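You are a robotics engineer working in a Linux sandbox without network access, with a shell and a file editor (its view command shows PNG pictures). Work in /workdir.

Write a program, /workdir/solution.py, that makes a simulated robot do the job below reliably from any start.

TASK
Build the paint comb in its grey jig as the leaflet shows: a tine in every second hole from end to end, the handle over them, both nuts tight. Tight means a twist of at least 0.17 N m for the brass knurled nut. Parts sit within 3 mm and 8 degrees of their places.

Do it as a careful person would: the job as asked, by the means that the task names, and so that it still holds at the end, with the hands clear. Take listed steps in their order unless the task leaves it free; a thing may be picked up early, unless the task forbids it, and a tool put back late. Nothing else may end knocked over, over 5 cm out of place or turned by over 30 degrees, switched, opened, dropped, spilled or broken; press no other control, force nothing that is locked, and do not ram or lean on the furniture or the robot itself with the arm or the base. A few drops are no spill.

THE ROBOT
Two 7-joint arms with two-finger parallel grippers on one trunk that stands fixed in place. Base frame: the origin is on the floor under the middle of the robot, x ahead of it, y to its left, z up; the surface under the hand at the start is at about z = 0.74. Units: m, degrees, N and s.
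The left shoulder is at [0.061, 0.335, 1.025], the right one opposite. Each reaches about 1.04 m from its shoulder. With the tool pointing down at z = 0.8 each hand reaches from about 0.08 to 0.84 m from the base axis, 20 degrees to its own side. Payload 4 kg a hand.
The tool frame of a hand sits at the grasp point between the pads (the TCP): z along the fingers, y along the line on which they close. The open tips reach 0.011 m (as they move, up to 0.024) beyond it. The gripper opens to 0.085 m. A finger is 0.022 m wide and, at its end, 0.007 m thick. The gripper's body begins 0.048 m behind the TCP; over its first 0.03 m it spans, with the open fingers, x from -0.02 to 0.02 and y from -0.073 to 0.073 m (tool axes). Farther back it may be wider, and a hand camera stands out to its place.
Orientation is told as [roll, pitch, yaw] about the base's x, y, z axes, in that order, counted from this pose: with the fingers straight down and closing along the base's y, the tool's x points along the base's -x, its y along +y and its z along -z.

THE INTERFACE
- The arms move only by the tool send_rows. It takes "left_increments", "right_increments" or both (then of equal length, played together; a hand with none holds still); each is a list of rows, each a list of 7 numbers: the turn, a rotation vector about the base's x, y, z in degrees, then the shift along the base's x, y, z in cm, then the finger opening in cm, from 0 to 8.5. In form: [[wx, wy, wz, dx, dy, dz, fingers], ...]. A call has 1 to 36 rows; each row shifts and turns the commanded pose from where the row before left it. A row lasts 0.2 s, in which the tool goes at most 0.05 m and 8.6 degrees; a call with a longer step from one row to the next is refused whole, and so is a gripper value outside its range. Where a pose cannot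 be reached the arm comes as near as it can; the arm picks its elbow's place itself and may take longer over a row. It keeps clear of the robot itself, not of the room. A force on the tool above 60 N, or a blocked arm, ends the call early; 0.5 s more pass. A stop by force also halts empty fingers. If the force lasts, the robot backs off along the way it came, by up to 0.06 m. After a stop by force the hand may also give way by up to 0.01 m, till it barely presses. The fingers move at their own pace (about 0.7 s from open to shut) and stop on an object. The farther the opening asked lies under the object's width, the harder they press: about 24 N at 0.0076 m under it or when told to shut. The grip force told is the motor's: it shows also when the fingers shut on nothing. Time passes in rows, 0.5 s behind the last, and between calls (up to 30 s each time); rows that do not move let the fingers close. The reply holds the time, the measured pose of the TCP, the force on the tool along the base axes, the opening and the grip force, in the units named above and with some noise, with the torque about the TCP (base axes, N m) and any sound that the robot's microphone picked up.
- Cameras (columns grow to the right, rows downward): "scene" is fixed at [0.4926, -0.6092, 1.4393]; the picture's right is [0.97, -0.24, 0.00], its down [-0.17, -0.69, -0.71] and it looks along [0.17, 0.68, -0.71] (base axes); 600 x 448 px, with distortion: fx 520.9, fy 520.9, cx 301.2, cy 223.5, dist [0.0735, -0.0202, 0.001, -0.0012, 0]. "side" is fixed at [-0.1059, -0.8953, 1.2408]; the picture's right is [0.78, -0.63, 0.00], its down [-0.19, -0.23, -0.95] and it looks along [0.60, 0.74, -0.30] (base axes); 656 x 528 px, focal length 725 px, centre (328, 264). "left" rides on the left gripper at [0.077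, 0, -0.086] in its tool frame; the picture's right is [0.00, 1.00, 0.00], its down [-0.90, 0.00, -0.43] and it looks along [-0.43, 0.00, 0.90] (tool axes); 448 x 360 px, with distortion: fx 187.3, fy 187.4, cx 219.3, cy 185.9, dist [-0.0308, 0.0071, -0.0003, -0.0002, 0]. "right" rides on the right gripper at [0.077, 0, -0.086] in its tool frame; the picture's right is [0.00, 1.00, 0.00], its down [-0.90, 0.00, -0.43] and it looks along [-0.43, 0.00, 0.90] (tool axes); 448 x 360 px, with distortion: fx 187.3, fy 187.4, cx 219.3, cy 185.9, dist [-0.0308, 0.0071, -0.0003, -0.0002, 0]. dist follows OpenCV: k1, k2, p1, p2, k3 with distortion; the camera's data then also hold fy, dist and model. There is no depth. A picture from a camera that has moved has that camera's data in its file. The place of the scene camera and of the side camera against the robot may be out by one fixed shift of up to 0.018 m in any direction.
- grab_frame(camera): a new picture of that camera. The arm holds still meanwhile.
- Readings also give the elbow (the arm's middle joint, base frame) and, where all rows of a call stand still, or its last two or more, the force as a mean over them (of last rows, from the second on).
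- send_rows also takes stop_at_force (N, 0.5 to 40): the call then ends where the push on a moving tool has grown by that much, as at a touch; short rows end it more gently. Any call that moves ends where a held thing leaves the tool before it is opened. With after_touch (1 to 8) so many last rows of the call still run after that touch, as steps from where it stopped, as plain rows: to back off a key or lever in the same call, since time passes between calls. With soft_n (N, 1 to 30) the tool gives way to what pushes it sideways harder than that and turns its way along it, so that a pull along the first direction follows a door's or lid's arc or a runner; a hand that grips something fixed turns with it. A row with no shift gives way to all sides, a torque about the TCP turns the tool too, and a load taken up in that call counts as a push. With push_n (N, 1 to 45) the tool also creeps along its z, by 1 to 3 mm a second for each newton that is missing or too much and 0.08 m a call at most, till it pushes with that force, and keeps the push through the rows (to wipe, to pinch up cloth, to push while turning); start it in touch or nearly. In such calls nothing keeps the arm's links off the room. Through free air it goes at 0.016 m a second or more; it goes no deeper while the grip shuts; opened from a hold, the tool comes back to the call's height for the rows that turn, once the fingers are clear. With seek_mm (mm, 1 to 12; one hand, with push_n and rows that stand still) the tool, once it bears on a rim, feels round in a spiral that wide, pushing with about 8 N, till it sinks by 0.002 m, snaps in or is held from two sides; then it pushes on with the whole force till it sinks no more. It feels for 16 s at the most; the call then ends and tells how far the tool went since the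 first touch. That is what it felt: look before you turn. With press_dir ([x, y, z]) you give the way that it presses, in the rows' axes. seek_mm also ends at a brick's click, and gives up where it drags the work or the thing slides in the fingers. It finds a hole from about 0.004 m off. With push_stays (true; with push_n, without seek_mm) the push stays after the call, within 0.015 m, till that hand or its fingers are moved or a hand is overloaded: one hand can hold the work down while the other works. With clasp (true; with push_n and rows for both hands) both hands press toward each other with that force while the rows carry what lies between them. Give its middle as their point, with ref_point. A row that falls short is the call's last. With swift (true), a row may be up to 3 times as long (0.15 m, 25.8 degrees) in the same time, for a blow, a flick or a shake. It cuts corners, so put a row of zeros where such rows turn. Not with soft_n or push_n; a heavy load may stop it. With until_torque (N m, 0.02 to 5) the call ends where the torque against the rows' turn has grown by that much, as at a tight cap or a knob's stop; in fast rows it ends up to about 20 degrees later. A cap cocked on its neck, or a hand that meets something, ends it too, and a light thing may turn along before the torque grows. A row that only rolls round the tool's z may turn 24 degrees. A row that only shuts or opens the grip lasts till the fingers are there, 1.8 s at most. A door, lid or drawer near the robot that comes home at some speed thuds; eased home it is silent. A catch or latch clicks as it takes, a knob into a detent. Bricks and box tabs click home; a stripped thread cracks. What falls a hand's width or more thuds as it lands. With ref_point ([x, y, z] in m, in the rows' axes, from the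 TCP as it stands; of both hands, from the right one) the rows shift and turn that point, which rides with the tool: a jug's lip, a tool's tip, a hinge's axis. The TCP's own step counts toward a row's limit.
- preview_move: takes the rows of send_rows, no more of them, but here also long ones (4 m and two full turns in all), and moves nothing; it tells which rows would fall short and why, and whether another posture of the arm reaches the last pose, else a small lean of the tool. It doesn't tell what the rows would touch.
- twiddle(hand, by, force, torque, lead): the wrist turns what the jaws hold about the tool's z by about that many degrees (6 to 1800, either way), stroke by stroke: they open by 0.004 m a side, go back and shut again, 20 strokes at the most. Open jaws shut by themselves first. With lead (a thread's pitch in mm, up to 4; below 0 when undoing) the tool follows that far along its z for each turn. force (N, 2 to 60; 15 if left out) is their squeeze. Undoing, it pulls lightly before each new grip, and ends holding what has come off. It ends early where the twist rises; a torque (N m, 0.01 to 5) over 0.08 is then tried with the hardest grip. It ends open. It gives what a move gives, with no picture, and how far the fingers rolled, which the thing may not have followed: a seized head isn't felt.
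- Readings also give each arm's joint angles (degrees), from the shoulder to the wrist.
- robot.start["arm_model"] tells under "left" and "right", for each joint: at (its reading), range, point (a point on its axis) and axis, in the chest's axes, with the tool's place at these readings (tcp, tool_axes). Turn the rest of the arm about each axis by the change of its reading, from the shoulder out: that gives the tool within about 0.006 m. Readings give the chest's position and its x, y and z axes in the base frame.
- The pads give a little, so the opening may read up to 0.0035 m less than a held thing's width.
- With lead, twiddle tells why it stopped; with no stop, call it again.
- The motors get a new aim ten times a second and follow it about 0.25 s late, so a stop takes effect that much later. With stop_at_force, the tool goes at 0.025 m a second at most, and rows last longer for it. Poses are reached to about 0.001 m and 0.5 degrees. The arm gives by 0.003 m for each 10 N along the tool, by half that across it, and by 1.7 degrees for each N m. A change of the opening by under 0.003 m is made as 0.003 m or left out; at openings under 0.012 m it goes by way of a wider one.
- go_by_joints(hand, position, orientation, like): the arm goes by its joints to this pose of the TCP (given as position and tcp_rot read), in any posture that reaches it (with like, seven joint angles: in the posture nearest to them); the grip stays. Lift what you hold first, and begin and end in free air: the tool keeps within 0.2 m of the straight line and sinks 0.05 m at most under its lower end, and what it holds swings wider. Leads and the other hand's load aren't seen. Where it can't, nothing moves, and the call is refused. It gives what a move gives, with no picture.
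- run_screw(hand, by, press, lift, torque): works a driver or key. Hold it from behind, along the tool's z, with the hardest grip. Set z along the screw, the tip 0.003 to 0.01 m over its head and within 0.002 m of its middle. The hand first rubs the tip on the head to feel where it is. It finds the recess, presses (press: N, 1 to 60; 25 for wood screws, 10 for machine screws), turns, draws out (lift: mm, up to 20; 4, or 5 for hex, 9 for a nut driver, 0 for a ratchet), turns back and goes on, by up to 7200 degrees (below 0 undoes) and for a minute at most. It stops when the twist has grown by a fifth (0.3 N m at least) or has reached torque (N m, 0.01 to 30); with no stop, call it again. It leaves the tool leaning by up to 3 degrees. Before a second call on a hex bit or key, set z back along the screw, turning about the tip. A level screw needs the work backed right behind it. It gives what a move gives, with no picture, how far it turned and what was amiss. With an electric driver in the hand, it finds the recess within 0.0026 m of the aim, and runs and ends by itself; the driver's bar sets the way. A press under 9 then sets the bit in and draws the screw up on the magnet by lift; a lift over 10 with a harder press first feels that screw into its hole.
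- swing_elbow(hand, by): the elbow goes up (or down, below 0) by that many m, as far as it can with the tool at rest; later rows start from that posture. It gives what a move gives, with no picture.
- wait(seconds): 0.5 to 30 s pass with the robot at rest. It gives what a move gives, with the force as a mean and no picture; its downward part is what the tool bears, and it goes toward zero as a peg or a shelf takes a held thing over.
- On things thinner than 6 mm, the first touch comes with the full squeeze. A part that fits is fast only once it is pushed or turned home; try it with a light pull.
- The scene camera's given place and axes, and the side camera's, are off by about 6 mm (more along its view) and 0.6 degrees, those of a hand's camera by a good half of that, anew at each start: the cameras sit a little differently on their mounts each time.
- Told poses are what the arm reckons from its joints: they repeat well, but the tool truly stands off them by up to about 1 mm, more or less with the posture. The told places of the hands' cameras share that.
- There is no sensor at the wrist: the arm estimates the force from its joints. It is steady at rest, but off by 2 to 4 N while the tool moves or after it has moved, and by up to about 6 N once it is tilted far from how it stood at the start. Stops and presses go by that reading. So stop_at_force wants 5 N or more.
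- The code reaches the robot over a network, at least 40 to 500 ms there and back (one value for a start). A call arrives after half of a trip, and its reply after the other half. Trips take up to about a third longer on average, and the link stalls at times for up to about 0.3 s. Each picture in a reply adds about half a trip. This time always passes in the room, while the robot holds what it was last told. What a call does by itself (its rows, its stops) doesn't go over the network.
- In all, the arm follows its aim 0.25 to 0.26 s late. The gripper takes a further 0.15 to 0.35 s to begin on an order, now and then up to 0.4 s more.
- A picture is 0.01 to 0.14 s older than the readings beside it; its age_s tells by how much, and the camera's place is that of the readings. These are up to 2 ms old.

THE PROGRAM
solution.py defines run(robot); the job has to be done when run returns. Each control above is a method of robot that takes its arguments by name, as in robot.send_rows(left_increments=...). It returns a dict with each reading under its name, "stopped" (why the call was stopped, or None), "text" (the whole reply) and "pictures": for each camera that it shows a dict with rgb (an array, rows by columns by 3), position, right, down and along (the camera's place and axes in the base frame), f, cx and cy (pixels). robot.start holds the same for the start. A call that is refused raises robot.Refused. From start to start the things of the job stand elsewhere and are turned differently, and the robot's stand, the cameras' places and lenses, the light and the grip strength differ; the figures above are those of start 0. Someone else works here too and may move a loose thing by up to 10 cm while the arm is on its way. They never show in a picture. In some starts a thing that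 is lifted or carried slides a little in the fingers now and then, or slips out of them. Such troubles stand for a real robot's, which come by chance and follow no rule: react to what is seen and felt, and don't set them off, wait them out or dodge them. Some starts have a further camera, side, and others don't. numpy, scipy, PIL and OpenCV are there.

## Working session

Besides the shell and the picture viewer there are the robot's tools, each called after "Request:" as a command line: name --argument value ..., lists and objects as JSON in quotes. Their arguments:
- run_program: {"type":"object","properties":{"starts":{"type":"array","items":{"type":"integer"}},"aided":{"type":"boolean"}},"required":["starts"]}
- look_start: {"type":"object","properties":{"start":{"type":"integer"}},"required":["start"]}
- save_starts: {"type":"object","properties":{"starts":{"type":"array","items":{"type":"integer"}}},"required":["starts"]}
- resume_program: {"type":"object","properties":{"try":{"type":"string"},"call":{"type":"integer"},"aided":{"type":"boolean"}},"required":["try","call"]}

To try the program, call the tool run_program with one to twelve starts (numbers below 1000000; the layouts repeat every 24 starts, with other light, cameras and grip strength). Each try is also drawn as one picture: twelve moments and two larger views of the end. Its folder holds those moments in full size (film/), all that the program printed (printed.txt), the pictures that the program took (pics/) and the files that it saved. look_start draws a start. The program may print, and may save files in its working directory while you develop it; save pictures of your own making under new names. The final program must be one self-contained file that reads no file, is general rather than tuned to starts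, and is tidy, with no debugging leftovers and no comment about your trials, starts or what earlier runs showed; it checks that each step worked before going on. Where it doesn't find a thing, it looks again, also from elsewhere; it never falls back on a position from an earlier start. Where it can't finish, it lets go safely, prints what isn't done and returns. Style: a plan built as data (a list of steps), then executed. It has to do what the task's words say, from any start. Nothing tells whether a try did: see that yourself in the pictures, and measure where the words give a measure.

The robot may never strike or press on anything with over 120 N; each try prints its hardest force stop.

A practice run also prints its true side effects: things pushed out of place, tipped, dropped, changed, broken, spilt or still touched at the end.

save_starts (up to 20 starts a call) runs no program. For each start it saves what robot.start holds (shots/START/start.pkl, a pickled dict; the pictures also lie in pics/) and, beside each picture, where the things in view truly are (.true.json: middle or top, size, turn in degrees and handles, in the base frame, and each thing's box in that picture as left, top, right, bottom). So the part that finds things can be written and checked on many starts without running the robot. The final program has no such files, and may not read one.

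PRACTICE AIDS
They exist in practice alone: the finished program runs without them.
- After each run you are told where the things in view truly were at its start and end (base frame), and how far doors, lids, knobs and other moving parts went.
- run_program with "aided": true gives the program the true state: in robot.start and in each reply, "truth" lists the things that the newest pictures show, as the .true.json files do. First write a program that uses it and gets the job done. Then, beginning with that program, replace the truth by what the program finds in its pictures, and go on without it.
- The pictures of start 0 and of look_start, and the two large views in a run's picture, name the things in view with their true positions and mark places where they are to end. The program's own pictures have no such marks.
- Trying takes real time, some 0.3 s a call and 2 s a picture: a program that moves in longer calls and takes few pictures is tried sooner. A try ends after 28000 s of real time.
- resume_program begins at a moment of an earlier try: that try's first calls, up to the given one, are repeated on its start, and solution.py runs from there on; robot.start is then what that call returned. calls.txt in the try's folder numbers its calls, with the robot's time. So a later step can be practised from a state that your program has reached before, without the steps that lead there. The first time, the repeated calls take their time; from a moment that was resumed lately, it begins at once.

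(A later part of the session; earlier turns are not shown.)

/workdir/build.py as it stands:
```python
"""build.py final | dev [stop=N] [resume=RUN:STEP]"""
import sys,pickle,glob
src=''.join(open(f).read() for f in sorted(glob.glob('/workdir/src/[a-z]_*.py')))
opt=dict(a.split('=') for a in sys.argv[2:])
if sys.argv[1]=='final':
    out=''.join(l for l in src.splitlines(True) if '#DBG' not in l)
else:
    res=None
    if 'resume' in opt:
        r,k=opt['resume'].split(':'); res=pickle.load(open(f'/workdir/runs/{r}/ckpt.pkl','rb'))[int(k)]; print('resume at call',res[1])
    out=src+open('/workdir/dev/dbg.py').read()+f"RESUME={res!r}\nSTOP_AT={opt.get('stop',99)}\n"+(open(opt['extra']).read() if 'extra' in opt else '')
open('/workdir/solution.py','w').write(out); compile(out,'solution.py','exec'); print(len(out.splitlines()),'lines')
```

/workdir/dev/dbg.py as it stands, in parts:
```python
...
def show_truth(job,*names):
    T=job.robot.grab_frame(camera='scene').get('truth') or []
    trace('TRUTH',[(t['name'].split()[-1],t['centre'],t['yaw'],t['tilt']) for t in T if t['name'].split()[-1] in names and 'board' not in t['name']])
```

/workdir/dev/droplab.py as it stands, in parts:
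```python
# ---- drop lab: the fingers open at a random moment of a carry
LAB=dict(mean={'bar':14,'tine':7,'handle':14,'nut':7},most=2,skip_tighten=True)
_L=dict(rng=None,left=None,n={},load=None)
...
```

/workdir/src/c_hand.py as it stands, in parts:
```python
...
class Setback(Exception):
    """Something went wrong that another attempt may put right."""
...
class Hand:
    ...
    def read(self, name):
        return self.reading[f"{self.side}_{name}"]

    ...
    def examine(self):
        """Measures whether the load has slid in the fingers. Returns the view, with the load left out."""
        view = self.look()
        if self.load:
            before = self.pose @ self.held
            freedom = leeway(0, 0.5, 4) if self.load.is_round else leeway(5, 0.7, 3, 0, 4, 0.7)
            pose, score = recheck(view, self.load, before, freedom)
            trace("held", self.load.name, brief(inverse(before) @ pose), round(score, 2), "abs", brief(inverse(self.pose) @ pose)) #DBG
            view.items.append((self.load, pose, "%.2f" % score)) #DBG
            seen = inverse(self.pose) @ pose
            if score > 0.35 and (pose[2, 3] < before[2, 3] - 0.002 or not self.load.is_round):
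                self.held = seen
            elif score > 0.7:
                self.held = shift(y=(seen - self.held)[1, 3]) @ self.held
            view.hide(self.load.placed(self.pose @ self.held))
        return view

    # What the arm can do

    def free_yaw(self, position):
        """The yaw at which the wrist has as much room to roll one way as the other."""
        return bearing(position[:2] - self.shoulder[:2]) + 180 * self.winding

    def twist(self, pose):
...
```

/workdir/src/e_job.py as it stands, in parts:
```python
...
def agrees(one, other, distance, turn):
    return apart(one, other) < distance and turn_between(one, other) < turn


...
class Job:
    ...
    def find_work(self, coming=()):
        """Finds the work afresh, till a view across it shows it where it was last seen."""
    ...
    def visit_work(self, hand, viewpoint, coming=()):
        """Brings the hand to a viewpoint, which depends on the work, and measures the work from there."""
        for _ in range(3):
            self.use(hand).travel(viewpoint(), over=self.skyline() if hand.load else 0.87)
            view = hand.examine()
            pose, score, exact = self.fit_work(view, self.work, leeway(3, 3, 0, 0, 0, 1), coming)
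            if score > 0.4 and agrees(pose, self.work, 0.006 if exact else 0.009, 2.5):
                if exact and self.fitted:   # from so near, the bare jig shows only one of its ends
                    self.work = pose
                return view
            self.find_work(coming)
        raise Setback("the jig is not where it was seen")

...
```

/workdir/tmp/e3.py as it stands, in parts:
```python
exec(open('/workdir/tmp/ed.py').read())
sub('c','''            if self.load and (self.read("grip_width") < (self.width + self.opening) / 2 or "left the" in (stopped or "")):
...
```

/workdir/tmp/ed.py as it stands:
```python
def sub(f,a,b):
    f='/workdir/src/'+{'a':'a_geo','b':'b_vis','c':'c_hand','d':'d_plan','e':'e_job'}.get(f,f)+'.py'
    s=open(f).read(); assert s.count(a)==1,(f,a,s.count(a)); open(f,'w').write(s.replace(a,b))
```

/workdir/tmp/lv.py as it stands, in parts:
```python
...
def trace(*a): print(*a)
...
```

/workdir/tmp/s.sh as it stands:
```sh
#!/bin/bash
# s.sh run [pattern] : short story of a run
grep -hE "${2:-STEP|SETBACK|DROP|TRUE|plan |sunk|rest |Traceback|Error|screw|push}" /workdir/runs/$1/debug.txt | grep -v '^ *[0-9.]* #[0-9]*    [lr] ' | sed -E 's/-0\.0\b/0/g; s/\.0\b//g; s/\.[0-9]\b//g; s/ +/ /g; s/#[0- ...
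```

View /workdir/tmp/a.png

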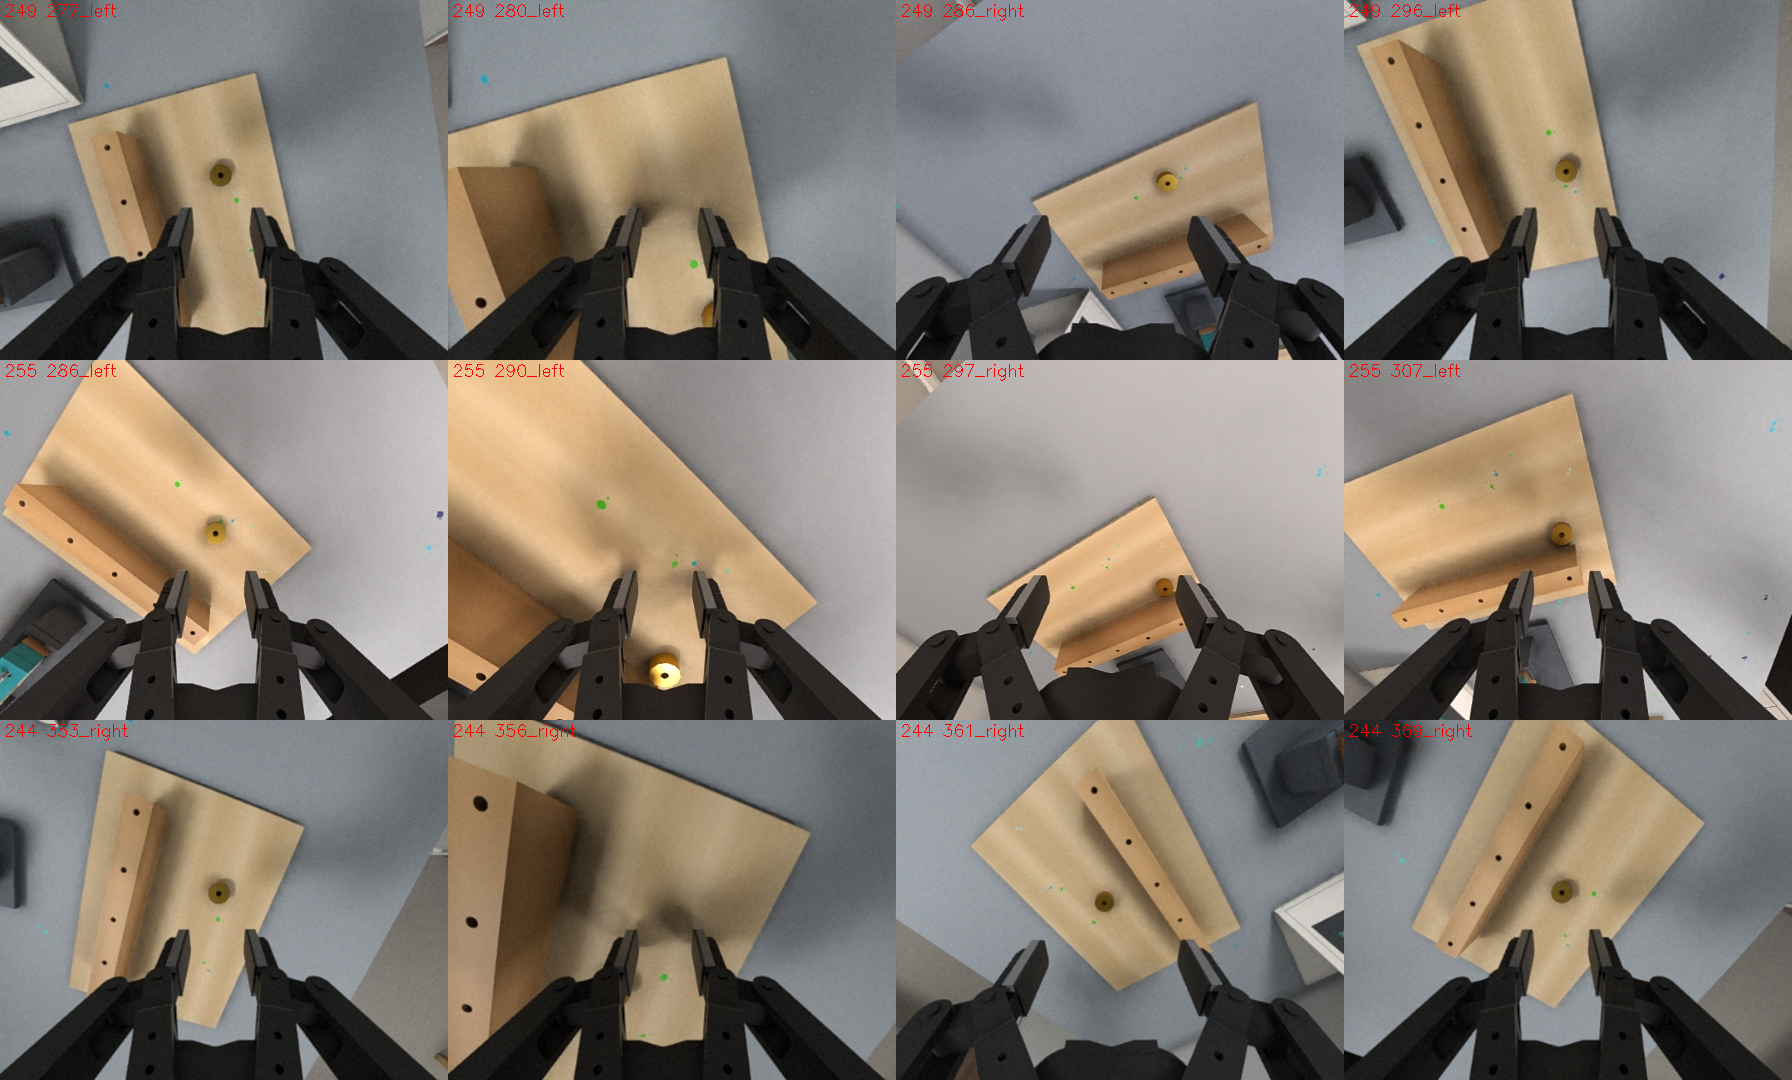

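```bash
cd /workdir && cat > tmp/e4.py <<'EOF'
exec(open('/workdir/tmp/ed.py').read())
sub('e','''        """Brings the hand to a viewpoint, which depends on the work, and measures the work from there."""
        for _ in range(3):
''','''        """Brings the hand to a viewpoint, which depends on the work, and measures the work from there.

        Where the fingers hide too much of it, a view across it that shows it in the same place will do.
        """
        confirmed = False
        for _ in range(3):
''')
sub('e','''                return view
            self.find_work(coming)
        raise Setback("the jig is not where it was seen")
''','''                return view
            if confirmed:
                return view
            before = self.work
            self.find_work(coming)
            confirmed = agrees(self.work, before, 0.004, 2)
        raise Setback("the jig is not where it was seen")
''')
EOF
python tmp/e4.py && cat >> dev/droplab.py <<'EOF'
_perform=perform
def perform(job,name,action,*a):
    n=[0]
    def act(job,*a):
        try: action(job,*a)
        except Setback as e:
            n[0]=n[0]+1 if 'no hand' in str(e) or 'was found' in str(e) else 0
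            if n[0]>=3: show_truth(job,'tine','nut','bar','handle'); raise KeyboardInterrupt
            raise
    try: return _perform(job,name,act,*a)
    except KeyboardInterrupt: trace('GAVE UP'); return False
EOF
sed -i "s/most=2,skip_tighten=True/most=1,skip_tighten=True/" dev/droplab.py && python build.py dev extra=dev/droplab.py && grep -h "slipped" runs/0{19,20,21,22,23,24}*/debug.txt | grep SETBACK | wc -l; ls runs
```

```text
1813 lines
57
003_start2
004_start1
005_start1
006_start1
007_start1
008_start1
009_start1
010_start1
011_start1
012_start16
012_start21
012_start4
013_start24
013_start27
013_start29
013_start30
013_start32
013_start33
013_start38
013_start41
013_start42
013_start46
013_start47
013_start52
014_start1
015_start1
016_start0
016_start1
017_start0
017_start1
017_start3
017_start5
018_start0
018_start1
018_start10
018_start12
018_start13
018_start15
018_start2
018_start3
018_start5
018_start6
018_start7
018_start9
019_start1
019_start3
020_start1
020_start12
020_start14
020_start15
020_start18
020_start2
020_start30
020_start7
020_start8
020_start9
021_start0
021_start4
022_start12
022_start18
022_start2
022_start21
022_start5
022_start9
023_start0
024_start101
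024_start103
024_start106
024_start110
024_start113
024_start118
025_start240
025_start241
025_start242
025_start243
025_start244
025_start246
025_start248
025_start249
025_start251
025_start252
025_start253
025_start255
```

```bash
cd /workdir && sed -i "s/^LAB=.*/LAB=dict(mean={'bar':18,'tine':10,'handle':18,'nut':10},most=2,skip_tighten=True)/" dev/droplab.py && python build.py dev extra=dev/droplab.py
```

```text
1813 lines
```

Request:
run_program --starts '[8,16,19,20,23,11,13,6,3,1,12,22]' --aided true

```text
start 8: the program ran to its end; ended at 559 s after 351 calls; force stops 0; side effects: none; picture: runs/026_start8/film.png
truly, at the start (base frame, m): grey comb jig middle [0.684, 0.16, 0.77], turned 21.0 degrees; drilled comb bar middle [0.671, 0.466, 0.772], turned -1.0 degrees; green-headed tine middle [0.575, -0.072, 0.78], turned -93.0 degrees; green-headed tine middle [0.625, -0.075, 0.78], turned -93.0 degrees; green-headed tine middle [0.675, -0.078, 0.78], turned -93.0 degrees; green-headed tine middle [0.725, -0.081, 0.78], turned -93.0 degrees; green-headed tine middle [0.775, -0.084, 0.78], turned -93.0 degrees; teal comb handle middle [0.645, 0.554, 0.771], turned -25.0 degrees; brass knurled nut middle [0.618, -0.146, 0.754], turned -28.0 degrees; brass knurled nut middle [0.729, -0.142, 0.754], turned -115.0 degrees; comb tine board middle [0.672, -0.123, 0.769], turned -93.0 degrees
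truly, at the end (base frame, m): grey comb jig middle [0.684, 0.16, 0.77], turned 21.0 degrees; drilled comb bar middle [0.684, 0.16, 0.815], turned 22.0 degrees; green-headed tine middle [0.749, 0.187, 0.789], turned 157.0 degrees; green-headed tine middle [0.619, 0.134, 0.789], turned -74.0 degrees; green-headed tine middle [0.651, 0.147, 0.789], turned -113.0 degrees; green-headed tine middle [0.684, 0.16, 0.789], turned -97.0 degrees; green-headed tine middle [0.716, 0.173, 0.789], turned -81.0 degrees; teal comb handle middle [0.683, 0.161, 0.83], turned 22.0 degrees; brass knurled nut middle [0.596, 0.126, 0.838], turned -7.0 degrees; brass knurled nut middle [0.771, 0.195, 0.838], turned -109.0 degrees; comb bar board middle [0.672, 0.516, 0.744], turned -91.0 degrees
lay the bar in the jig: the bar slipped out of the fingers
put a tine into hole 1: the tine slipped out of the fingers
put a tine into hole 1: the tine slipped out of the fingers
put a tine into hole 3: the tine slipped out of the fingers
put a tine into hole 3: the tine slipped out of the fingers
put a tine into hole 5: the tine slipped out of the fingers
put a tine into hole 7: the tine slipped out of the fingers
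put a tine into hole 9: the tine slipped out of the fingers
put a tine into hole 9: the tine was laid down for a better grip
put a tine into hole 9: the tine slipped out of the fingers
set the second nut on its stud: the nut is not seen in its seat
The comb is built.

start 16: the program ran to its end; ended at 497 s after 263 calls; force stops 0; side effects: none; picture: runs/026_start16/film.png
truly, at the start (base frame, m): grey comb jig middle [0.628, 0.15, 0.77], turned -90.0 degrees; drilled comb bar middle [0.568, 0.411, 0.772], turned -164.0 degrees; green-headed tine middle [0.531, -0.15, 0.78], turned -88.0 degrees; green-headed tine middle [0.581, -0.148, 0.78], turned -88.0 degrees; green-headed tine middle [0.631, -0.147, 0.78], turned -88.0 degrees; green-headed tine middle [0.681, -0.145, 0.78], turned -88.0 degrees; green-headed tine middle [0.731, -0.144, 0.78], turned -88.0 degrees; teal comb handle middle [0.595, 0.489, 0.771], turned 3.0 degrees; brass knurled nut middle [0.573, -0.189, 0.754], turned 85.0 degrees; brass knurled nut middle [0.676, -0.212, 0.754], turned 8.0 degrees; comb tine board middle [0.632, -0.192, 0.769], turned -88.0 degrees; comb bar board middle [0.598, 0.449, 0.744], turned -87.0 degrees; comb leaflet middle [0.877, 0.163, 0.873], turned -92.0 degrees
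truly, at the end (base frame, m): grey comb jig middle [0.628, 0.15, 0.77], turned -90.0 degrees; drilled comb bar middle [0.628, 0.15, 0.815], turned 90.0 degrees; green-headed tine middle [0.627, 0.079, 0.789], turned -131.0 degrees; green-headed tine middle [0.627, 0.15, 0.789], turned -82.0 degrees; green-headed tine middle [0.628, 0.22, 0.789], turned -135.0 degrees; green-headed tine middle [0.628, 0.184, 0.789], turned -62.0 degrees; green-headed tine middle [0.628, 0.114, 0.789], turned -17.0 degrees; teal comb handle middle [0.627, 0.149, 0.83], turned -90.0 degrees; brass knurled nut middle [0.628, 0.244, 0.838], turned 161.0 degrees; brass knurled nut middle [0.628, 0.056, 0.838], turned 16.0 degrees; comb bar board middle [0.598, 0.449, 0.744], turned -87.0 degrees
lay the bar in the jig: the bar slipped out of the fingers
put a tine into hole 3: the tine slipped out of the fingers
put a tine into hole 7: the tine slipped out of the fingers
put a tine into hole 9: the tine slipped out of the fingers
set the first nut on its stud: the nut slipped out of the fingers
set the second nut on its stud: the nut slipped out of the fingers
set the second nut on its stud: the nut slipped out of the fingers
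The comb is built.

start 19: the program ran to its end; ended at 675 s after 418 calls; force stops 0; side effects: none; picture: runs/026_start19/film.png
truly, at the start (base frame, m): grey comb jig middle [0.628, 0.2, 0.77], turned -90.0 degrees; drilled comb bar middle [0.594, 0.397, 0.772], turned 18.0 degrees; green-headed tine middle [0.528, -0.055, 0.78], turned -90.0 degrees; green-headed tine middle [0.578, -0.055, 0.78], turned -90.0 degrees; green-headed tine middle [0.628, -0.055, 0.78], turned -90.0 degrees; green-headed tine middle [0.678, -0.055, 0.78], turned -90.0 degrees; green-headed tine middle [0.728, -0.055, 0.78], turned -90.0 degrees; teal comb handle middle [0.567, 0.563, 0.768], turned -55.0 degrees; brass knurled nut middle [0.578, -0.145, 0.754], turned -90.0 degrees; brass knurled nut middle [0.673, -0.015, 0.754], turned -155.0 degrees; comb tine board middle [0.628, -0.1, 0.769], turned -90.0 degrees; comb bar board middle [0.628, 0.5, 0.744], turned -90.0 degrees
truly, at the end (base frame, m): grey comb jig middle [0.628, 0.2, 0.77], turned -90.0 degrees; drilled comb bar middle [0.628, 0.2, 0.815], turned -90.0 degrees; green-headed tine middle [0.628, 0.2, 0.789], turned -72.0 degrees; green-headed tine middle [0.628, 0.165, 0.789], turned -75.0 degrees; teal comb handle middle [0.628, 0.199, 0.83], turned -89.0 degrees; brass knurled nut middle [0.629, 0.106, 0.838], turned -105.0 degrees; brass knurled nut middle [0.627, 0.294, 0.838], turned -65.0 degrees; comb bar board middle [0.628, 0.5, 0.744], turned -90.0 degrees
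put a tine into hole 1: the tine slipped out of the fingers
put a tine into hole 1: the tine slipped out of the fingers
put a tine into hole 1: the tine was laid down for a better grip
put a tine into hole 3: the tine slipped out of the fingers
put a tine into hole 5: the tine slipped out of the fingers
put a tine into hole 7: the tine slipped out of the fingers
put a tine into hole 9: the tine slipped out of the fingers
put a tine into hole 9: the tine slipped out of the fingers
put a tine into hole 9: the tine was laid down for a better grip
put a tine into hole 9: the tine is not seen in its seat
The comb is built.

start 20: the program ran to its end; ended at 753 s after 417 calls; force stops 0; side effects: none; picture: runs/026_start20/film.png
truly, at the start (base frame, m): grey comb jig middle [0.678, 0.2, 0.77], turned -90.0 degrees; drilled comb bar middle [0.685, 0.404, 0.772], turned 21.0 degrees; green-headed tine middle [0.571, -0.086, 0.78], turned -87.0 degrees; green-headed tine middle [0.621, -0.084, 0.78], turned -87.0 degrees; green-headed tine middle [0.671, -0.082, 0.78], turned -87.0 degrees; green-headed tine middle [0.721, -0.08, 0.78], turned -87.0 degrees; green-headed tine middle [0.771, -0.077, 0.78], turned -87.0 degrees; teal comb handle middle [0.673, 0.572, 0.771], turned -156.0 degrees; brass knurled nut middle [0.625, -0.174, 0.754], turned -87.0 degrees; brass knurled nut middle [0.725, -0.169, 0.754], turned -87.0 degrees; comb tine board middle [0.673, -0.127, 0.769], turned -87.0 degrees; comb bar board middle [0.653, 0.494, 0.744], turned -79.0 degrees
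truly, at the end (base frame, m): grey comb jig middle [0.678, 0.2, 0.77], turned -90.0 degrees; drilled comb bar middle [0.678, 0.2, 0.815], turned -90.0 degrees; green-headed tine middle [0.678, 0.165, 0.789], turned -78.0 degrees; green-headed tine middle [0.678, 0.2, 0.789], turned -53.0 degrees; green-headed tine middle [0.678, 0.234, 0.789], turned -62.0 degrees; green-headed tine middle [0.678, 0.27, 0.789], turned -147.0 degrees; green-headed tine middle [0.678, 0.129, 0.789], turned 16.0 degrees; teal comb handle middle [0.678, 0.199, 0.83], turned 90.0 degrees; brass knurled nut middle [0.678, 0.106, 0.838], turned -69.0 degrees; brass knurled nut middle [0.678, 0.294, 0.838], turned -122.0 degrees; comb bar board middle [0.653, 0.494, 0.744], turned -79.0 degrees
put a tine into hole 1: the tine slipped out of the fingers
put a tine into hole 1: the tine slipped out of the fingers
put a tine into hole 5: the tine slipped out of the fingers
put a tine into hole 5: the tine slipped out of the fingers
put a tine into hole 7: the tine slipped out of the fingers
put a tine into hole 7: the tine slipped out of the fingers
put a tine into hole 7: the tine was laid down for a better grip
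put a tine into hole 9: the tine slipped out of the fingers
put a tine into hole 9: the tine slipped out of the fingers
set the handle over the tines: the handle slipped out of the fingers
set the first nut on its stud: the nut slipped out of the fingers
set the second nut on its stud: the nut slipped out of the fingers
The comb is built.

start 23: the program ran to its end; ended at 576 s after 308 calls; force stops 0; side effects: none; picture: runs/026_start23/film.png
truly, at the start (base frame, m): grey comb jig middle [0.728, 0.15, 0.77], turned -90.0 degrees; drilled comb bar middle [0.684, 0.381, 0.772], turned 6.0 degrees; green-headed tine middle [0.628, -0.134, 0.78], turned -92.0 degrees; green-headed tine middle [0.678, -0.136, 0.78], turned -92.0 degrees; green-headed tine middle [0.728, -0.138, 0.78], turned -92.0 degrees; green-headed tine middle [0.778, -0.139, 0.78], turned -92.0 degrees; green-headed tine middle [0.828, -0.141, 0.78], turned -92.0 degrees; teal comb handle middle [0.715, 0.558, 0.768], turned 75.0 degrees; brass knurled nut middle [0.675, -0.226, 0.754], turned -92.0 degrees; brass knurled nut middle [0.775, -0.229, 0.754], turned -92.0 degrees; comb tine board middle [0.727, -0.183, 0.769], turned -92.0 degrees
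truly, at the end (base frame, m): grey comb jig middle [0.728, 0.15, 0.77], turned -90.0 degrees; drilled comb bar middle [0.729, 0.15, 0.815], turned -90.0 degrees; green-headed tine middle [0.729, 0.115, 0.789], turned 14.0 degrees; green-headed tine middle [0.729, 0.185, 0.789], turned -77.0 degrees; green-headed tine middle [0.729, 0.22, 0.789], turned -104.0 degrees; green-headed tine middle [0.729, 0.15, 0.789], turned -49.0 degrees; green-headed tine middle [0.729, 0.079, 0.789], turned -70.0 degrees; teal comb handle middle [0.728, 0.149, 0.83], turned -90.0 degrees; brass knurled nut middle [0.729, 0.244, 0.838], turned -58.0 degrees; brass knurled nut middle [0.729, 0.056, 0.838], turned -77.0 degrees; comb bar board middle [0.679, 0.431, 0.744], turned -84.0 degrees
put a tine into hole 1: the tine slipped out of the fingers
put a tine into hole 5: the tine slipped out of the fingers
put a tine into hole 7: the tine slipped out of the fingers
put a tine into hole 7: the tine slipped out of the fingers
put a tine into hole 9: the tine slipped out of the fingers
set the first nut on its stud: the nut slipped out of the fingers
set the first nut on its stud: the nut slipped out of the fingers
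The comb is built.

start 11: the program ran to its end; ended at 560 s after 327 calls; force stops 0; side effects: none; picture: runs/026_start11/film.png
truly, at the start (base frame, m): grey comb jig middle [0.678, 0.1, 0.77], turned -90.0 degrees; drilled comb bar middle [0.678, 0.377, 0.772], turned 1.0 degrees; green-headed tine middle [0.567, -0.179, 0.78], turned -87.0 degrees; green-headed tine middle [0.617, -0.177, 0.78], turned -87.0 degrees; green-headed tine middle [0.667, -0.174, 0.78], turned -87.0 degrees; green-headed tine middle [0.717, -0.171, 0.78], turned -87.0 degrees; green-headed tine middle [0.767, -0.168, 0.78], turned -87.0 degrees; teal comb handle middle [0.629, 0.48, 0.771], turned 3.0 degrees; brass knurled nut middle [0.616, -0.22, 0.754], turned -162.0 degrees; brass knurled nut middle [0.713, -0.109, 0.754], turned 45.0 degrees; comb tine board middle [0.669, -0.219, 0.769], turned -87.0 degrees
truly, at the end (base frame, m): grey comb jig middle [0.678, 0.1, 0.77], turned -90.0 degrees; drilled comb bar middle [0.677, 0.1, 0.815], turned -90.0 degrees; green-headed tine middle [0.677, 0.03, 0.789], turned -135.0 degrees; green-headed tine middle [0.677, 0.065, 0.789], turned -72.0 degrees; green-headed tine middle [0.677, 0.136, 0.789], turned -75.0 degrees; green-headed tine middle [0.677, 0.17, 0.789], turned -43.0 degrees; green-headed tine middle [0.678, 0.101, 0.789], turned -75.0 degrees; teal comb handle middle [0.678, 0.1, 0.83], turned -90.0 degrees; brass knurled nut middle [0.678, 0.006, 0.838], turned 18.0 degrees; brass knurled nut middle [0.677, 0.194, 0.838], turned 73.0 degrees; comb bar board middle [0.67, 0.394, 0.744], turned -96.0 degrees
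put a tine into hole 1: the tine slipped out of the fingers
put a tine into hole 3: the tine slipped out of the fingers
put a tine into hole 5: the tine slipped out of the fingers
put a tine into hole 9: the tine slipped out of the fingers
put a tine into hole 9: the tine slipped out of the fingers
set the handle over the tines: the handle slipped out of the fingers
set the first nut on its stud: the nut slipped out of the fingers
set the second nut on its stud: the nut slipped out of the fingers
set the second nut on its stud: the fingers did not shut on the nut
set the second nut on its stud: the nut slipped out of the fingers
The comb is built.

start 13: the program ran to its end; ended at 419 s after 258 calls; force stops 0; side effects: none; picture: runs/026_start13/film.png
truly, at the start (base frame, m): grey comb jig middle [0.628, 0.05, 0.77], turned -90.0 degrees; drilled comb bar middle [0.567, 0.324, 0.772], turned 9.0 degrees; green-headed tine middle [0.529, -0.191, 0.78], turned -92.0 degrees; green-headed tine middle [0.579, -0.192, 0.78], turned -92.0 degrees; green-headed tine middle [0.629, -0.194, 0.78], turned -92.0 degrees; green-headed tine middle [0.679, -0.196, 0.78], turned -92.0 degrees; green-headed tine middle [0.729, -0.197, 0.78], turned -92.0 degrees; teal comb handle middle [0.622, 0.434, 0.771], turned -13.0 degrees; brass knurled nut middle [0.576, -0.282, 0.754], turned -92.0 degrees; brass knurled nut middle [0.674, -0.245, 0.754], turned -113.0 degrees; comb tine board middle [0.628, -0.239, 0.769], turned -92.0 degrees
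truly, at the end (base frame, m): grey comb jig middle [0.628, 0.05, 0.77], turned -90.0 degrees; drilled comb bar middle [0.629, 0.051, 0.815], turned -90.0 degrees; green-headed tine middle [0.629, 0.016, 0.789], turned -79.0 degrees; green-headed tine middle [0.629, 0.086, 0.789], turned -77.0 degrees; green-headed tine middle [0.629, 0.121, 0.789], turned -45.0 degrees; green-headed tine middle [0.629, 0.051, 0.789], turned -76.0 degrees; green-headed tine middle [0.629, -0.019, 0.789], turned -15.0 degrees; teal comb handle middle [0.628, 0.051, 0.83], turned -90.0 degrees; brass knurled nut middle [0.629, -0.043, 0.838], turned -75.0 degrees; brass knurled nut middle [0.629, 0.145, 0.838], turned -141.0 degrees; comb bar board middle [0.628, 0.35, 0.744], turned -90.0 degrees; comb tine board middle [0.628, -0.239, 0.769], turned -92.0 degrees
put a tine into hole 1: the tine slipped out of the fingers
put a tine into hole 5: the tine slipped out of the fingers
set the first nut on its stud: the nut slipped out of the fingers
set the first nut on its stud: the nut slipped out of the fingers
The comb is built.

start 6: the program ran to its end; ended at 1722 s after 1020 calls; force stops 0; side effects: none; picture: runs/026_start6/film.png
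truly, at the start (base frame, m): grey comb jig middle [0.629, 0.077, 0.77], turned -148.0 degrees; drilled comb bar middle [0.612, 0.292, 0.772], turned 147.0 degrees; green-headed tine middle [0.528, -0.155, 0.78], turned -90.0 degrees; green-headed tine middle [0.578, -0.155, 0.78], turned -90.0 degrees; green-headed tine middle [0.628, -0.155, 0.78], turned -90.0 degrees; green-headed tine middle [0.678, -0.155, 0.78], turned -90.0 degrees; green-headed tine middle [0.728, -0.155, 0.78], turned -90.0 degrees; teal comb handle middle [0.695, 0.397, 0.768], turned -3.0 degrees; brass knurled nut middle [0.579, -0.108, 0.754], turned -164.0 degrees; brass knurled nut middle [0.678, -0.245, 0.754], turned -90.0 degrees; comb tine board middle [0.628, -0.2, 0.769], turned -90.0 degrees; comb bar board middle [0.605, 0.402, 0.744], turned -93.0 degrees; comb leaflet middle [0.9, 0.093, 0.873], turned -91.0 degrees
truly, at the end (base frame, m): grey comb jig middle [0.629, 0.077, 0.77], turned -148.0 degrees; drilled comb bar middle [0.628, 0.078, 0.815], turned -148.0 degrees; green-headed tine middle [0.569, 0.041, 0.789], turned -13.0 degrees; green-headed tine middle [0.661, -0.064, 0.745], turned 135.0 degrees; green-headed tine middle [0.598, 0.059, 0.789], turned -73.0 degrees; green-headed tine middle [0.628, 0.078, 0.789], turned -73.0 degrees; green-headed tine middle [0.658, 0.097, 0.789], turned -73.0 degrees; teal comb handle middle [0.695, 0.397, 0.768], turned -3.0 degrees; brass knurled nut middle [0.579, -0.108, 0.754], turned -164.0 degrees; brass knurled nut middle [0.678, -0.245, 0.754], turned -90.0 degrees; comb bar board middle [0.605, 0.402, 0.744], turned -93.0 degrees
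lay the bar in the jig: the bar slipped out of the fingers
put a tine into hole 1: the tine slipped out of the fingers
put a tine into hole 1: the fingers did not shut on the tine
put a tine into hole 1: the fingers did not shut on the tine
put a tine into hole 1: the fingers did not shut on the tine
put a tine into hole 1: the fingers did not shut on the tine
put a tine into hole 1: the fingers did not shut on the tine
put a tine into hole 3: the tine slipped out of the fingers
put a tine into hole 9: no tine was found
put a tine into hole 9: the fingers did not shut on the tine
put a tine into hole 9: the fingers did not shut on the tine
put a tine into hole 9: the fingers did not shut on the tine
put a tine into hole 9: the fingers did not shut on the tine
put a tine into hole 9: the fingers did not shut on the tine
put a tine into hole 9: the fingers did not shut on the tine
put a tine into hole 9: no tine was found
put a tine into hole 9: the fingers did not shut on the tine
put a tine into hole 9: the fingers did not shut on the tine
put a tine into hole 9: the fingers did not shut on the tine
put a tine into hole 9: the fingers did not shut on the tine
put a tine into hole 9: the fingers did not shut on the tine
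put a tine into hole 9: no tine was found
put a tine into hole 9: the fingers did not shut on the tine
put a tine into hole 9: the fingers did not shut on the tine
put a tine into hole 9: the fingers did not shut on the tine
put a tine into hole 9: the fingers did not shut on the tine
put a tine into hole 9: the fingers did not shut on the tine
put a tine into hole 9: no tine was found
Not done: put a tine into hole 9; set the handle over the tines; set the first nut on its stud; set the second nut on its stud

start 3: the program ran to its end; ended at 789 s after 531 calls; force stops 0; side effects: none; picture: runs/026_start3/film.png
truly, at the start (base frame, m): grey comb jig middle [0.624, 0.044, 0.77], turned -173.0 degrees; drilled comb bar middle [0.611, 0.322, 0.772], turned 168.0 degrees; green-headed tine middle [0.528, -0.155, 0.78], turned -90.0 degrees; green-headed tine middle [0.578, -0.155, 0.78], turned -90.0 degrees; green-headed tine middle [0.628, -0.155, 0.78], turned -90.0 degrees; green-headed tine middle [0.678, -0.155, 0.78], turned -90.0 degrees; green-headed tine middle [0.728, -0.155, 0.78], turned -90.0 degrees; teal comb handle middle [0.569, 0.486, 0.768], turned 46.0 degrees; brass knurled nut middle [0.578, -0.117, 0.754], turned -90.0 degrees; brass knurled nut middle [0.683, -0.212, 0.754], turned 118.0 degrees; comb tine board middle [0.628, -0.2, 0.769], turned -90.0 degrees; comb bar board middle [0.595, 0.406, 0.744], turned -87.0 degrees
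truly, at the end (base frame, m): grey comb jig middle [0.624, 0.044, 0.77], turned -173.0 degrees; drilled comb bar middle [0.623, 0.043, 0.815], turned -173.0 degrees; green-headed tine middle [0.623, 0.044, 0.789], turned -62.0 degrees; green-headed tine middle [0.554, 0.036, 0.789], turned -61.0 degrees; green-headed tine middle [0.588, 0.039, 0.789], turned -68.0 degrees; green-headed tine middle [0.693, 0.052, 0.789], turned -29.0 degrees; green-headed tine middle [0.658, 0.047, 0.789], turned -68.0 degrees; teal comb handle middle [0.344, -0.006, 0.762], turned -90.0 degrees; brass knurled nut middle [0.578, -0.117, 0.754], turned -90.0 degrees; brass knurled nut middle [0.683, -0.212, 0.754], turned 118.0 degrees; comb bar board middle [0.595, 0.406, 0.744], turned -87.0 degrees
put a tine into hole 3: the tine slipped out of the fingers
put a tine into hole 5: the tine slipped out of the fingers
put a tine into hole 5: the tine slipped out of the fingers
put a tine into hole 5: the tine was laid down for a better grip
put a tine into hole 9: the left arm fell short
put a tine into hole 9: the tine slipped out of the fingers
put a tine into hole 9: the tine slipped out of the fingers
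put a tine into hole 9: the tine was laid down for a better grip
set the handle over the tines: the left arm fell short
set the handle over the tines: the left arm fell short
set the handle over the tines: the left arm fell short
set the handle over the tines: the left arm fell short
set the handle over the tines: the left arm fell short
set the handle over the tines: the left arm fell short
set the handle over the tines: the left arm fell short
set the handle over the tines: the left arm fell short
set the handle over the tines: the left arm fell short
set the handle over the tines: the left arm fell short
set the handle over the tines: the left arm fell short
set the handle over the tines: the left arm fell short
set the handle over the tines: the left arm fell short
set the handle over the tines: the left arm fell short
set the handle over the tines: the left arm fell short
set the handle over the tines: the handle slipped out of the fingers
set the handle over the tines: the handle was laid down for a better grip
set the handle over the tines: the handle was laid down for a better grip
set the handle over the tines: the fingers did not shut on the handle
set the handle over the tines: the handle slipped out of the fingers
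Not done: set the handle over the tines; set the first nut on its stud; set the second nut on its stud

start 1: the program ran to its end; ended at 237 s after 125 calls; force stops 0; side effects: none; picture: runs/026_start1/film.png
truly, at the start (base frame, m): grey comb jig middle [0.678, 0.15, 0.77], turned -90.0 degrees; drilled comb bar middle [0.661, 0.422, 0.772], turned -13.0 degrees; green-headed tine middle [0.572, -0.101, 0.78], turned -89.0 degrees; green-headed tine middle [0.622, -0.1, 0.78], turned -89.0 degrees; green-headed tine middle [0.672, -0.098, 0.78], turned -89.0 degrees; green-headed tine middle [0.722, -0.097, 0.78], turned -89.0 degrees; green-headed tine middle [0.772, -0.096, 0.78], turned -89.0 degrees; teal comb handle middle [0.615, 0.569, 0.771], turned -176.0 degrees; brass knurled nut middle [0.616, -0.17, 0.754], turned -24.0 degrees; brass knurled nut middle [0.709, -0.06, 0.754], turned 59.0 degrees; comb tine board middle [0.673, -0.143, 0.769], turned -89.0 degrees
truly, at the end (base frame, m): grey comb jig middle [0.678, 0.15, 0.77], turned -90.0 degrees; drilled comb bar middle [0.678, 0.15, 0.815], turned -90.0 degrees; green-headed tine middle [0.572, -0.101, 0.78], turned -89.0 degrees; green-headed tine middle [0.622, -0.1, 0.78], turned -89.0 degrees; green-headed tine middle [0.678, 0.22, 0.789], turned -128.0 degrees; green-headed tine middle [0.735, 0.067, 0.745], turned -7.0 degrees; green-headed tine middle [0.772, -0.096, 0.78], turned -89.0 degrees; teal comb handle middle [0.615, 0.569, 0.771], turned -176.0 degrees; brass knurled nut middle [0.616, -0.17, 0.754], turned -24.0 degrees; brass knurled nut middle [0.709, -0.059, 0.754], turned 59.0 degrees; comb bar board middle [0.622, 0.475, 0.744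], turned -78.0 degrees
put a tine into hole 1: the tine slipped out of the fingers
put a tine into hole 1: the tine slipped out of the fingers
put a tine into hole 3: the tine slipped out of the fingers
put a tine into hole 3: no hand can get at the tine
put a tine into hole 3: no hand can get at the tine
Not done: put a tine into hole 3; put a tine into hole 5; put a tine into hole 7; put a tine into hole 9; set the handle over the tines; set the first nut on its stud; set the second nut on its stud

start 12: the program ran to its end; ended at 812 s after 481 calls; force stops 0; side effects: none; picture: runs/026_start12/film.png
truly, at the start (base frame, m): grey comb jig middle [0.628, 0.1, 0.77], turned -90.0 degrees; drilled comb bar middle [0.578, 0.334, 0.772], turned 28.0 degrees; green-headed tine middle [0.528, -0.155, 0.78], turned -90.0 degrees; green-headed tine middle [0.578, -0.155, 0.78], turned -90.0 degrees; green-headed tine middle [0.628, -0.155, 0.78], turned -90.0 degrees; green-headed tine middle [0.678, -0.155, 0.78], turned -90.0 degrees; green-headed tine middle [0.728, -0.155, 0.78], turned -90.0 degrees; teal comb handle middle [0.578, 0.521, 0.768], turned -93.0 degrees; brass knurled nut middle [0.584, -0.118, 0.754], turned 169.0 degrees; brass knurled nut middle [0.672, -0.119, 0.754], turned -174.0 degrees; comb tine board middle [0.628, -0.2, 0.769], turned -90.0 degrees
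truly, at the end (base frame, m): grey comb jig middle [0.628, 0.1, 0.77], turned -90.0 degrees; drilled comb bar middle [0.629, 0.101, 0.815], turned -90.0 degrees; green-headed tine middle [0.629, 0.066, 0.789], turned -74.0 degrees; green-headed tine middle [0.629, 0.101, 0.789], turned -38.0 degrees; green-headed tine middle [0.628, 0.17, 0.789], turned -151.0 degrees; green-headed tine middle [0.628, 0.135, 0.789], turned -45.0 degrees; green-headed tine middle [0.629, 0.03, 0.789], turned -135.0 degrees; teal comb handle middle [0.628, 0.101, 0.83], turned 90.0 degrees; brass knurled nut middle [0.628, 0.195, 0.838], turned -125.0 degrees; brass knurled nut middle [0.629, 0.007, 0.838], turned 6.0 degrees; comb bar board middle [0.624, 0.403, 0.744], turned -86.0 degrees
put a tine into hole 9: the tine slipped out of the fingers
put a tine into hole 9: the tine slipped out of the fingers
put a tine into hole 9: the tine was laid down for a better grip
set the handle over the tines: the handle slipped out of the fingers
set the handle over the tines: the handle slipped out of the fingers
set the first nut on its stud: the nut slipped out of the fingers
set the second nut on its stud: the nut slipped out of the fingers
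set the second nut on its stud: the nut slipped out of the fingers
set the second nut on its stud: the nut did not go into its seat
set the second nut on its stud: the nut was laid down for a better grip
set the second nut on its stud: the nut was laid down for a better grip
The comb is built.

start 22: the program ran to its end; ended at 506 s after 312 calls; force stops 0; side effects: none; picture: runs/026_start22/film.png
truly, at the start (base frame, m): grey comb jig middle [0.674, 0.17, 0.77], turned 165.0 degrees; drilled comb bar middle [0.676, 0.446, 0.772], turned -9.0 degrees; green-headed tine middle [0.573, -0.041, 0.78], turned -92.0 degrees; green-headed tine middle [0.623, -0.043, 0.78], turned -92.0 degrees; green-headed tine middle [0.673, -0.044, 0.78], turned -92.0 degrees; green-headed tine middle [0.723, -0.046, 0.78], turned -92.0 degrees; green-headed tine middle [0.773, -0.047, 0.78], turned -92.0 degrees; teal comb handle middle [0.643, 0.632, 0.768], turned 71.0 degrees; brass knurled nut middle [0.621, -0.133, 0.754], turned -92.0 degrees; brass knurled nut middle [0.721, -0.136, 0.754], turned -92.0 degrees; comb tine board middle [0.672, -0.089, 0.769], turned -92.0 degrees
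truly, at the end (base frame, m): grey comb jig middle [0.674, 0.17, 0.77], turned 165.0 degrees; drilled comb bar middle [0.673, 0.171, 0.815], turned -15.0 degrees; green-headed tine middle [0.606, 0.19, 0.789], turned -87.0 degrees; green-headed tine middle [0.741, 0.153, 0.789], turned 90.0 degrees; green-headed tine middle [0.639, 0.18, 0.789], turned -84.0 degrees; green-headed tine middle [0.674, 0.171, 0.789], turned -94.0 degrees; green-headed tine middle [0.707, 0.162, 0.789], turned -86.0 degrees; teal comb handle middle [0.685, 0.21, 0.773], turned -17.0 degrees; brass knurled nut middle [0.621, -0.133, 0.754], turned -92.0 degrees; brass knurled nut middle [0.721, -0.136, 0.754], turned -92.0 degrees; comb bar board middle [0.65, 0.549, 0.744], turned -82.0 degrees
lay the bar in the jig: the bar slipped out of the fingers
put a tine into hole 3: the tine slipped out of the fingers
put a tine into hole 3: the tine slipped out of the fingers
put a tine into hole 5: the tine slipped out of the fingers
put a tine into hole 5: the tine slipped out of the fingers
put a tine into hole 7: the tine slipped out of the fingers
put a tine into hole 9: the tine slipped out of the fingers
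put a tine into hole 9: the tine slipped out of the fingers
set the handle over the tines: the handle slipped out of the fingers
set the handle over the tines: no hand can get at the handle
set the handle over the tines: no hand can get at the handle
Not done: set the handle over the tines; set the first nut on its stud; set the second nut on its stud
```

```bash
cd /workdir; grep -c DROP runs/026*/debug.txt | tr '\n' ' '; echo; tmp/s.sh 026_start3 | tail -62 | cut -c1-170; cat tmp/t.sh
```

```text
runs/026_start1/debug.txt:3 runs/026_start11/debug.txt:8 runs/026_start12/debug.txt:7 runs/026_start13/debug.txt:4 runs/026_start16/debug.txt:7 runs/026_start19/debug.txt:7 runs/026_start20/debug.txt:11 runs/026_start22/debug.txt:9 runs/026_start23/debug.txt:7 runs/026_start3/debug.txt:7 runs/026_start6/debug.txt:3 runs/026_start8/debug.txt:9 
 215 plan tine (587 -43 746|-72 84 0) relay 6 (right, (586 -38 767|107 0 0))
 239 rest (400 34 746|-90 -84 0) (400 29 769|-90 0 0)
 241 DROP tine row 0 (399 34 764|-88 -84 2)
 257 plan tine (457 65 746|137 84 0) relay 28 (right, (458 63 769|137 -10 0))
 273 rest (400 55 746|-90 84 0) (400 57 769|-90 -10 0)
 279 !! the tine was laid down for a better grip
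 301 TRUE tine err [1. 0. 1.] tilt 0 0 w (-117 -187 12|-6 0 0)
 301 plan tine (529 -154 799|0 0 0) 1 (left, (529 -154 825|120 0 0))
 325 sunk tine -1
 329 STEP 7 put a tine into hole 7
 329 TRUE tine err [1. 1. 1.] tilt 0 0 w (80 -208 12|-6 0 0)
 329 plan tine (728 -154 799|0 0 0) 10 (right, (726 -154 826|-165 -5 0))
 354 sunk tine 0
 359 STEP 8 put a tine into hole 9
 359 TRUE tine err [ 1. -1. 0.] tilt 85 84 w (-220 42 -45|-94 84 0)
 364 plan tine (399 54 746|-88 84 0) 74 (left, (399 71 767|92 -50 0))
 384 !! the left arm fell short
 387 DROP tine row 3 (576 65 894|40 -33 -1)
 412 plan tine (569 141 746|-117 84 0) relay 5 (left, (571 146 767|-117 0 0))
 428 DROP tine row 0 (569 141 781|-117 84 0)
 443 plan tine (564 143 746|-110 84 0) relay 6 (left, (566 148 767|-110 0 0))
 465 rest (400 33 746|90 84 0) (400 28 767|90 -0 0)
 472 !! the tine was laid down for a better grip
 483 TRUE tine err [ 1. 0. -1.] tilt 84 84 w (-212 51 -45|86 84 0)
 488 plan tine (406 74 746|93 84 0) 75 (right, (407 58 767|-87 -50 0))
 510 sunk tine 35
 516 sunk tine -1
 527 STEP 9 set the handle over the tines
 544 TRUE handle err [ 0. -1. -0.] tilt 3 3 w (-1 445 -24|-140 2 0)
 544 plan handle (568 484 745|-133 2 0) 3 (left, (569 485 793|-133 0 0))
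 566 !! the left arm fell short
 570 !! the left arm fell short
 574 !! the left arm fell short
 579 !! the left arm fell short
 583 !! the left arm fell short
 587 !! the left arm fell short
 591 !! the left arm fell short
 596 !! the left arm fell short
 600 !! the left arm fell short
 604 !! the left arm fell short
 609 !! the left arm fell short
 613 !! the left arm fell short
 617 !! the left arm fell short
 622 !! the left arm fell short
 626 !! the left arm fell short
 627 DROP handle row 0 (619 83 869|-173 -0 -0)
 641 TRUE handle err [ 1. -1. 1.] tilt 101 100 w (0 98 -38|-177 0 99)
 641 plan handle (616 118 757|-170 0 99) inf None
 641 plan handle (616 118 757|-170 0 99) relay 79 (left, (610 149 775|-167 -14 10))
 670 rest (431 118 746|45 0 30) (426 123 782|31 -7 -60)
 679 !! the handle was laid down for a better grip
 693 TRUE handle err [1. 0. 1.] tilt 81 80 w (-123 100 -34|-110 0 -80)
 693 plan handle (468 132 754|-103 0 -80) inf None
 698 plan handle (468 132 754|-103 0 -80) relay 65 (right, (491 126 779|-103 0 9))
 714 rest (391 42 746|-90 0 -30) (387 42 781|-89 -0 60)
 720 !! the handle was laid down for a better grip
 738 TRUE handle err [-0. 1. -1.] tilt 0 0 w (-239 32 -31|-97 -0 0)
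 738 plan handle (382 45 738|-90 -0 0) 1 (right, (382 45 786|-90 0 0))
 755 !! the fingers did not shut on the handle
 769 TRUE handle err [ 0. 1. -1.] tilt 0 0 w (-283 -13 -30|83 -0 0)
 769 plan handle (344 -5 739|90 -0 0) 1 (right, (344 -5 786|-89 0 0))
 784 DROP handle row 0 (344 -6 774|90 0 -0)
#!/bin/bash
# t.sh run t0 t1 [exclude] [width]: compact trace
awk -v a=$2 -v b=$3 '$1>=a && $1<=b' /workdir/runs/$1/debug.txt | grep -vE "${4:-   view |preview|shaft|locate}" | sed -E 's/-0\.0\b/0/g; s/\.0\b//g; s/ Tz [-0-9.]+//; s/ j7 [-0-9.]+//; s/ +/ /g; s/\["?stopped in row [0-9]+ \([a-z]+ hand\): the force on the tool ch.*/STOP/; s/(F \[[-0-9]+)\.[0-9]+, ([-0-9]+)\.[0-9]+, ([-0-9]+)\.[0-9]+/\1 \2 \3/' | cut -c1-${5:-150}
```

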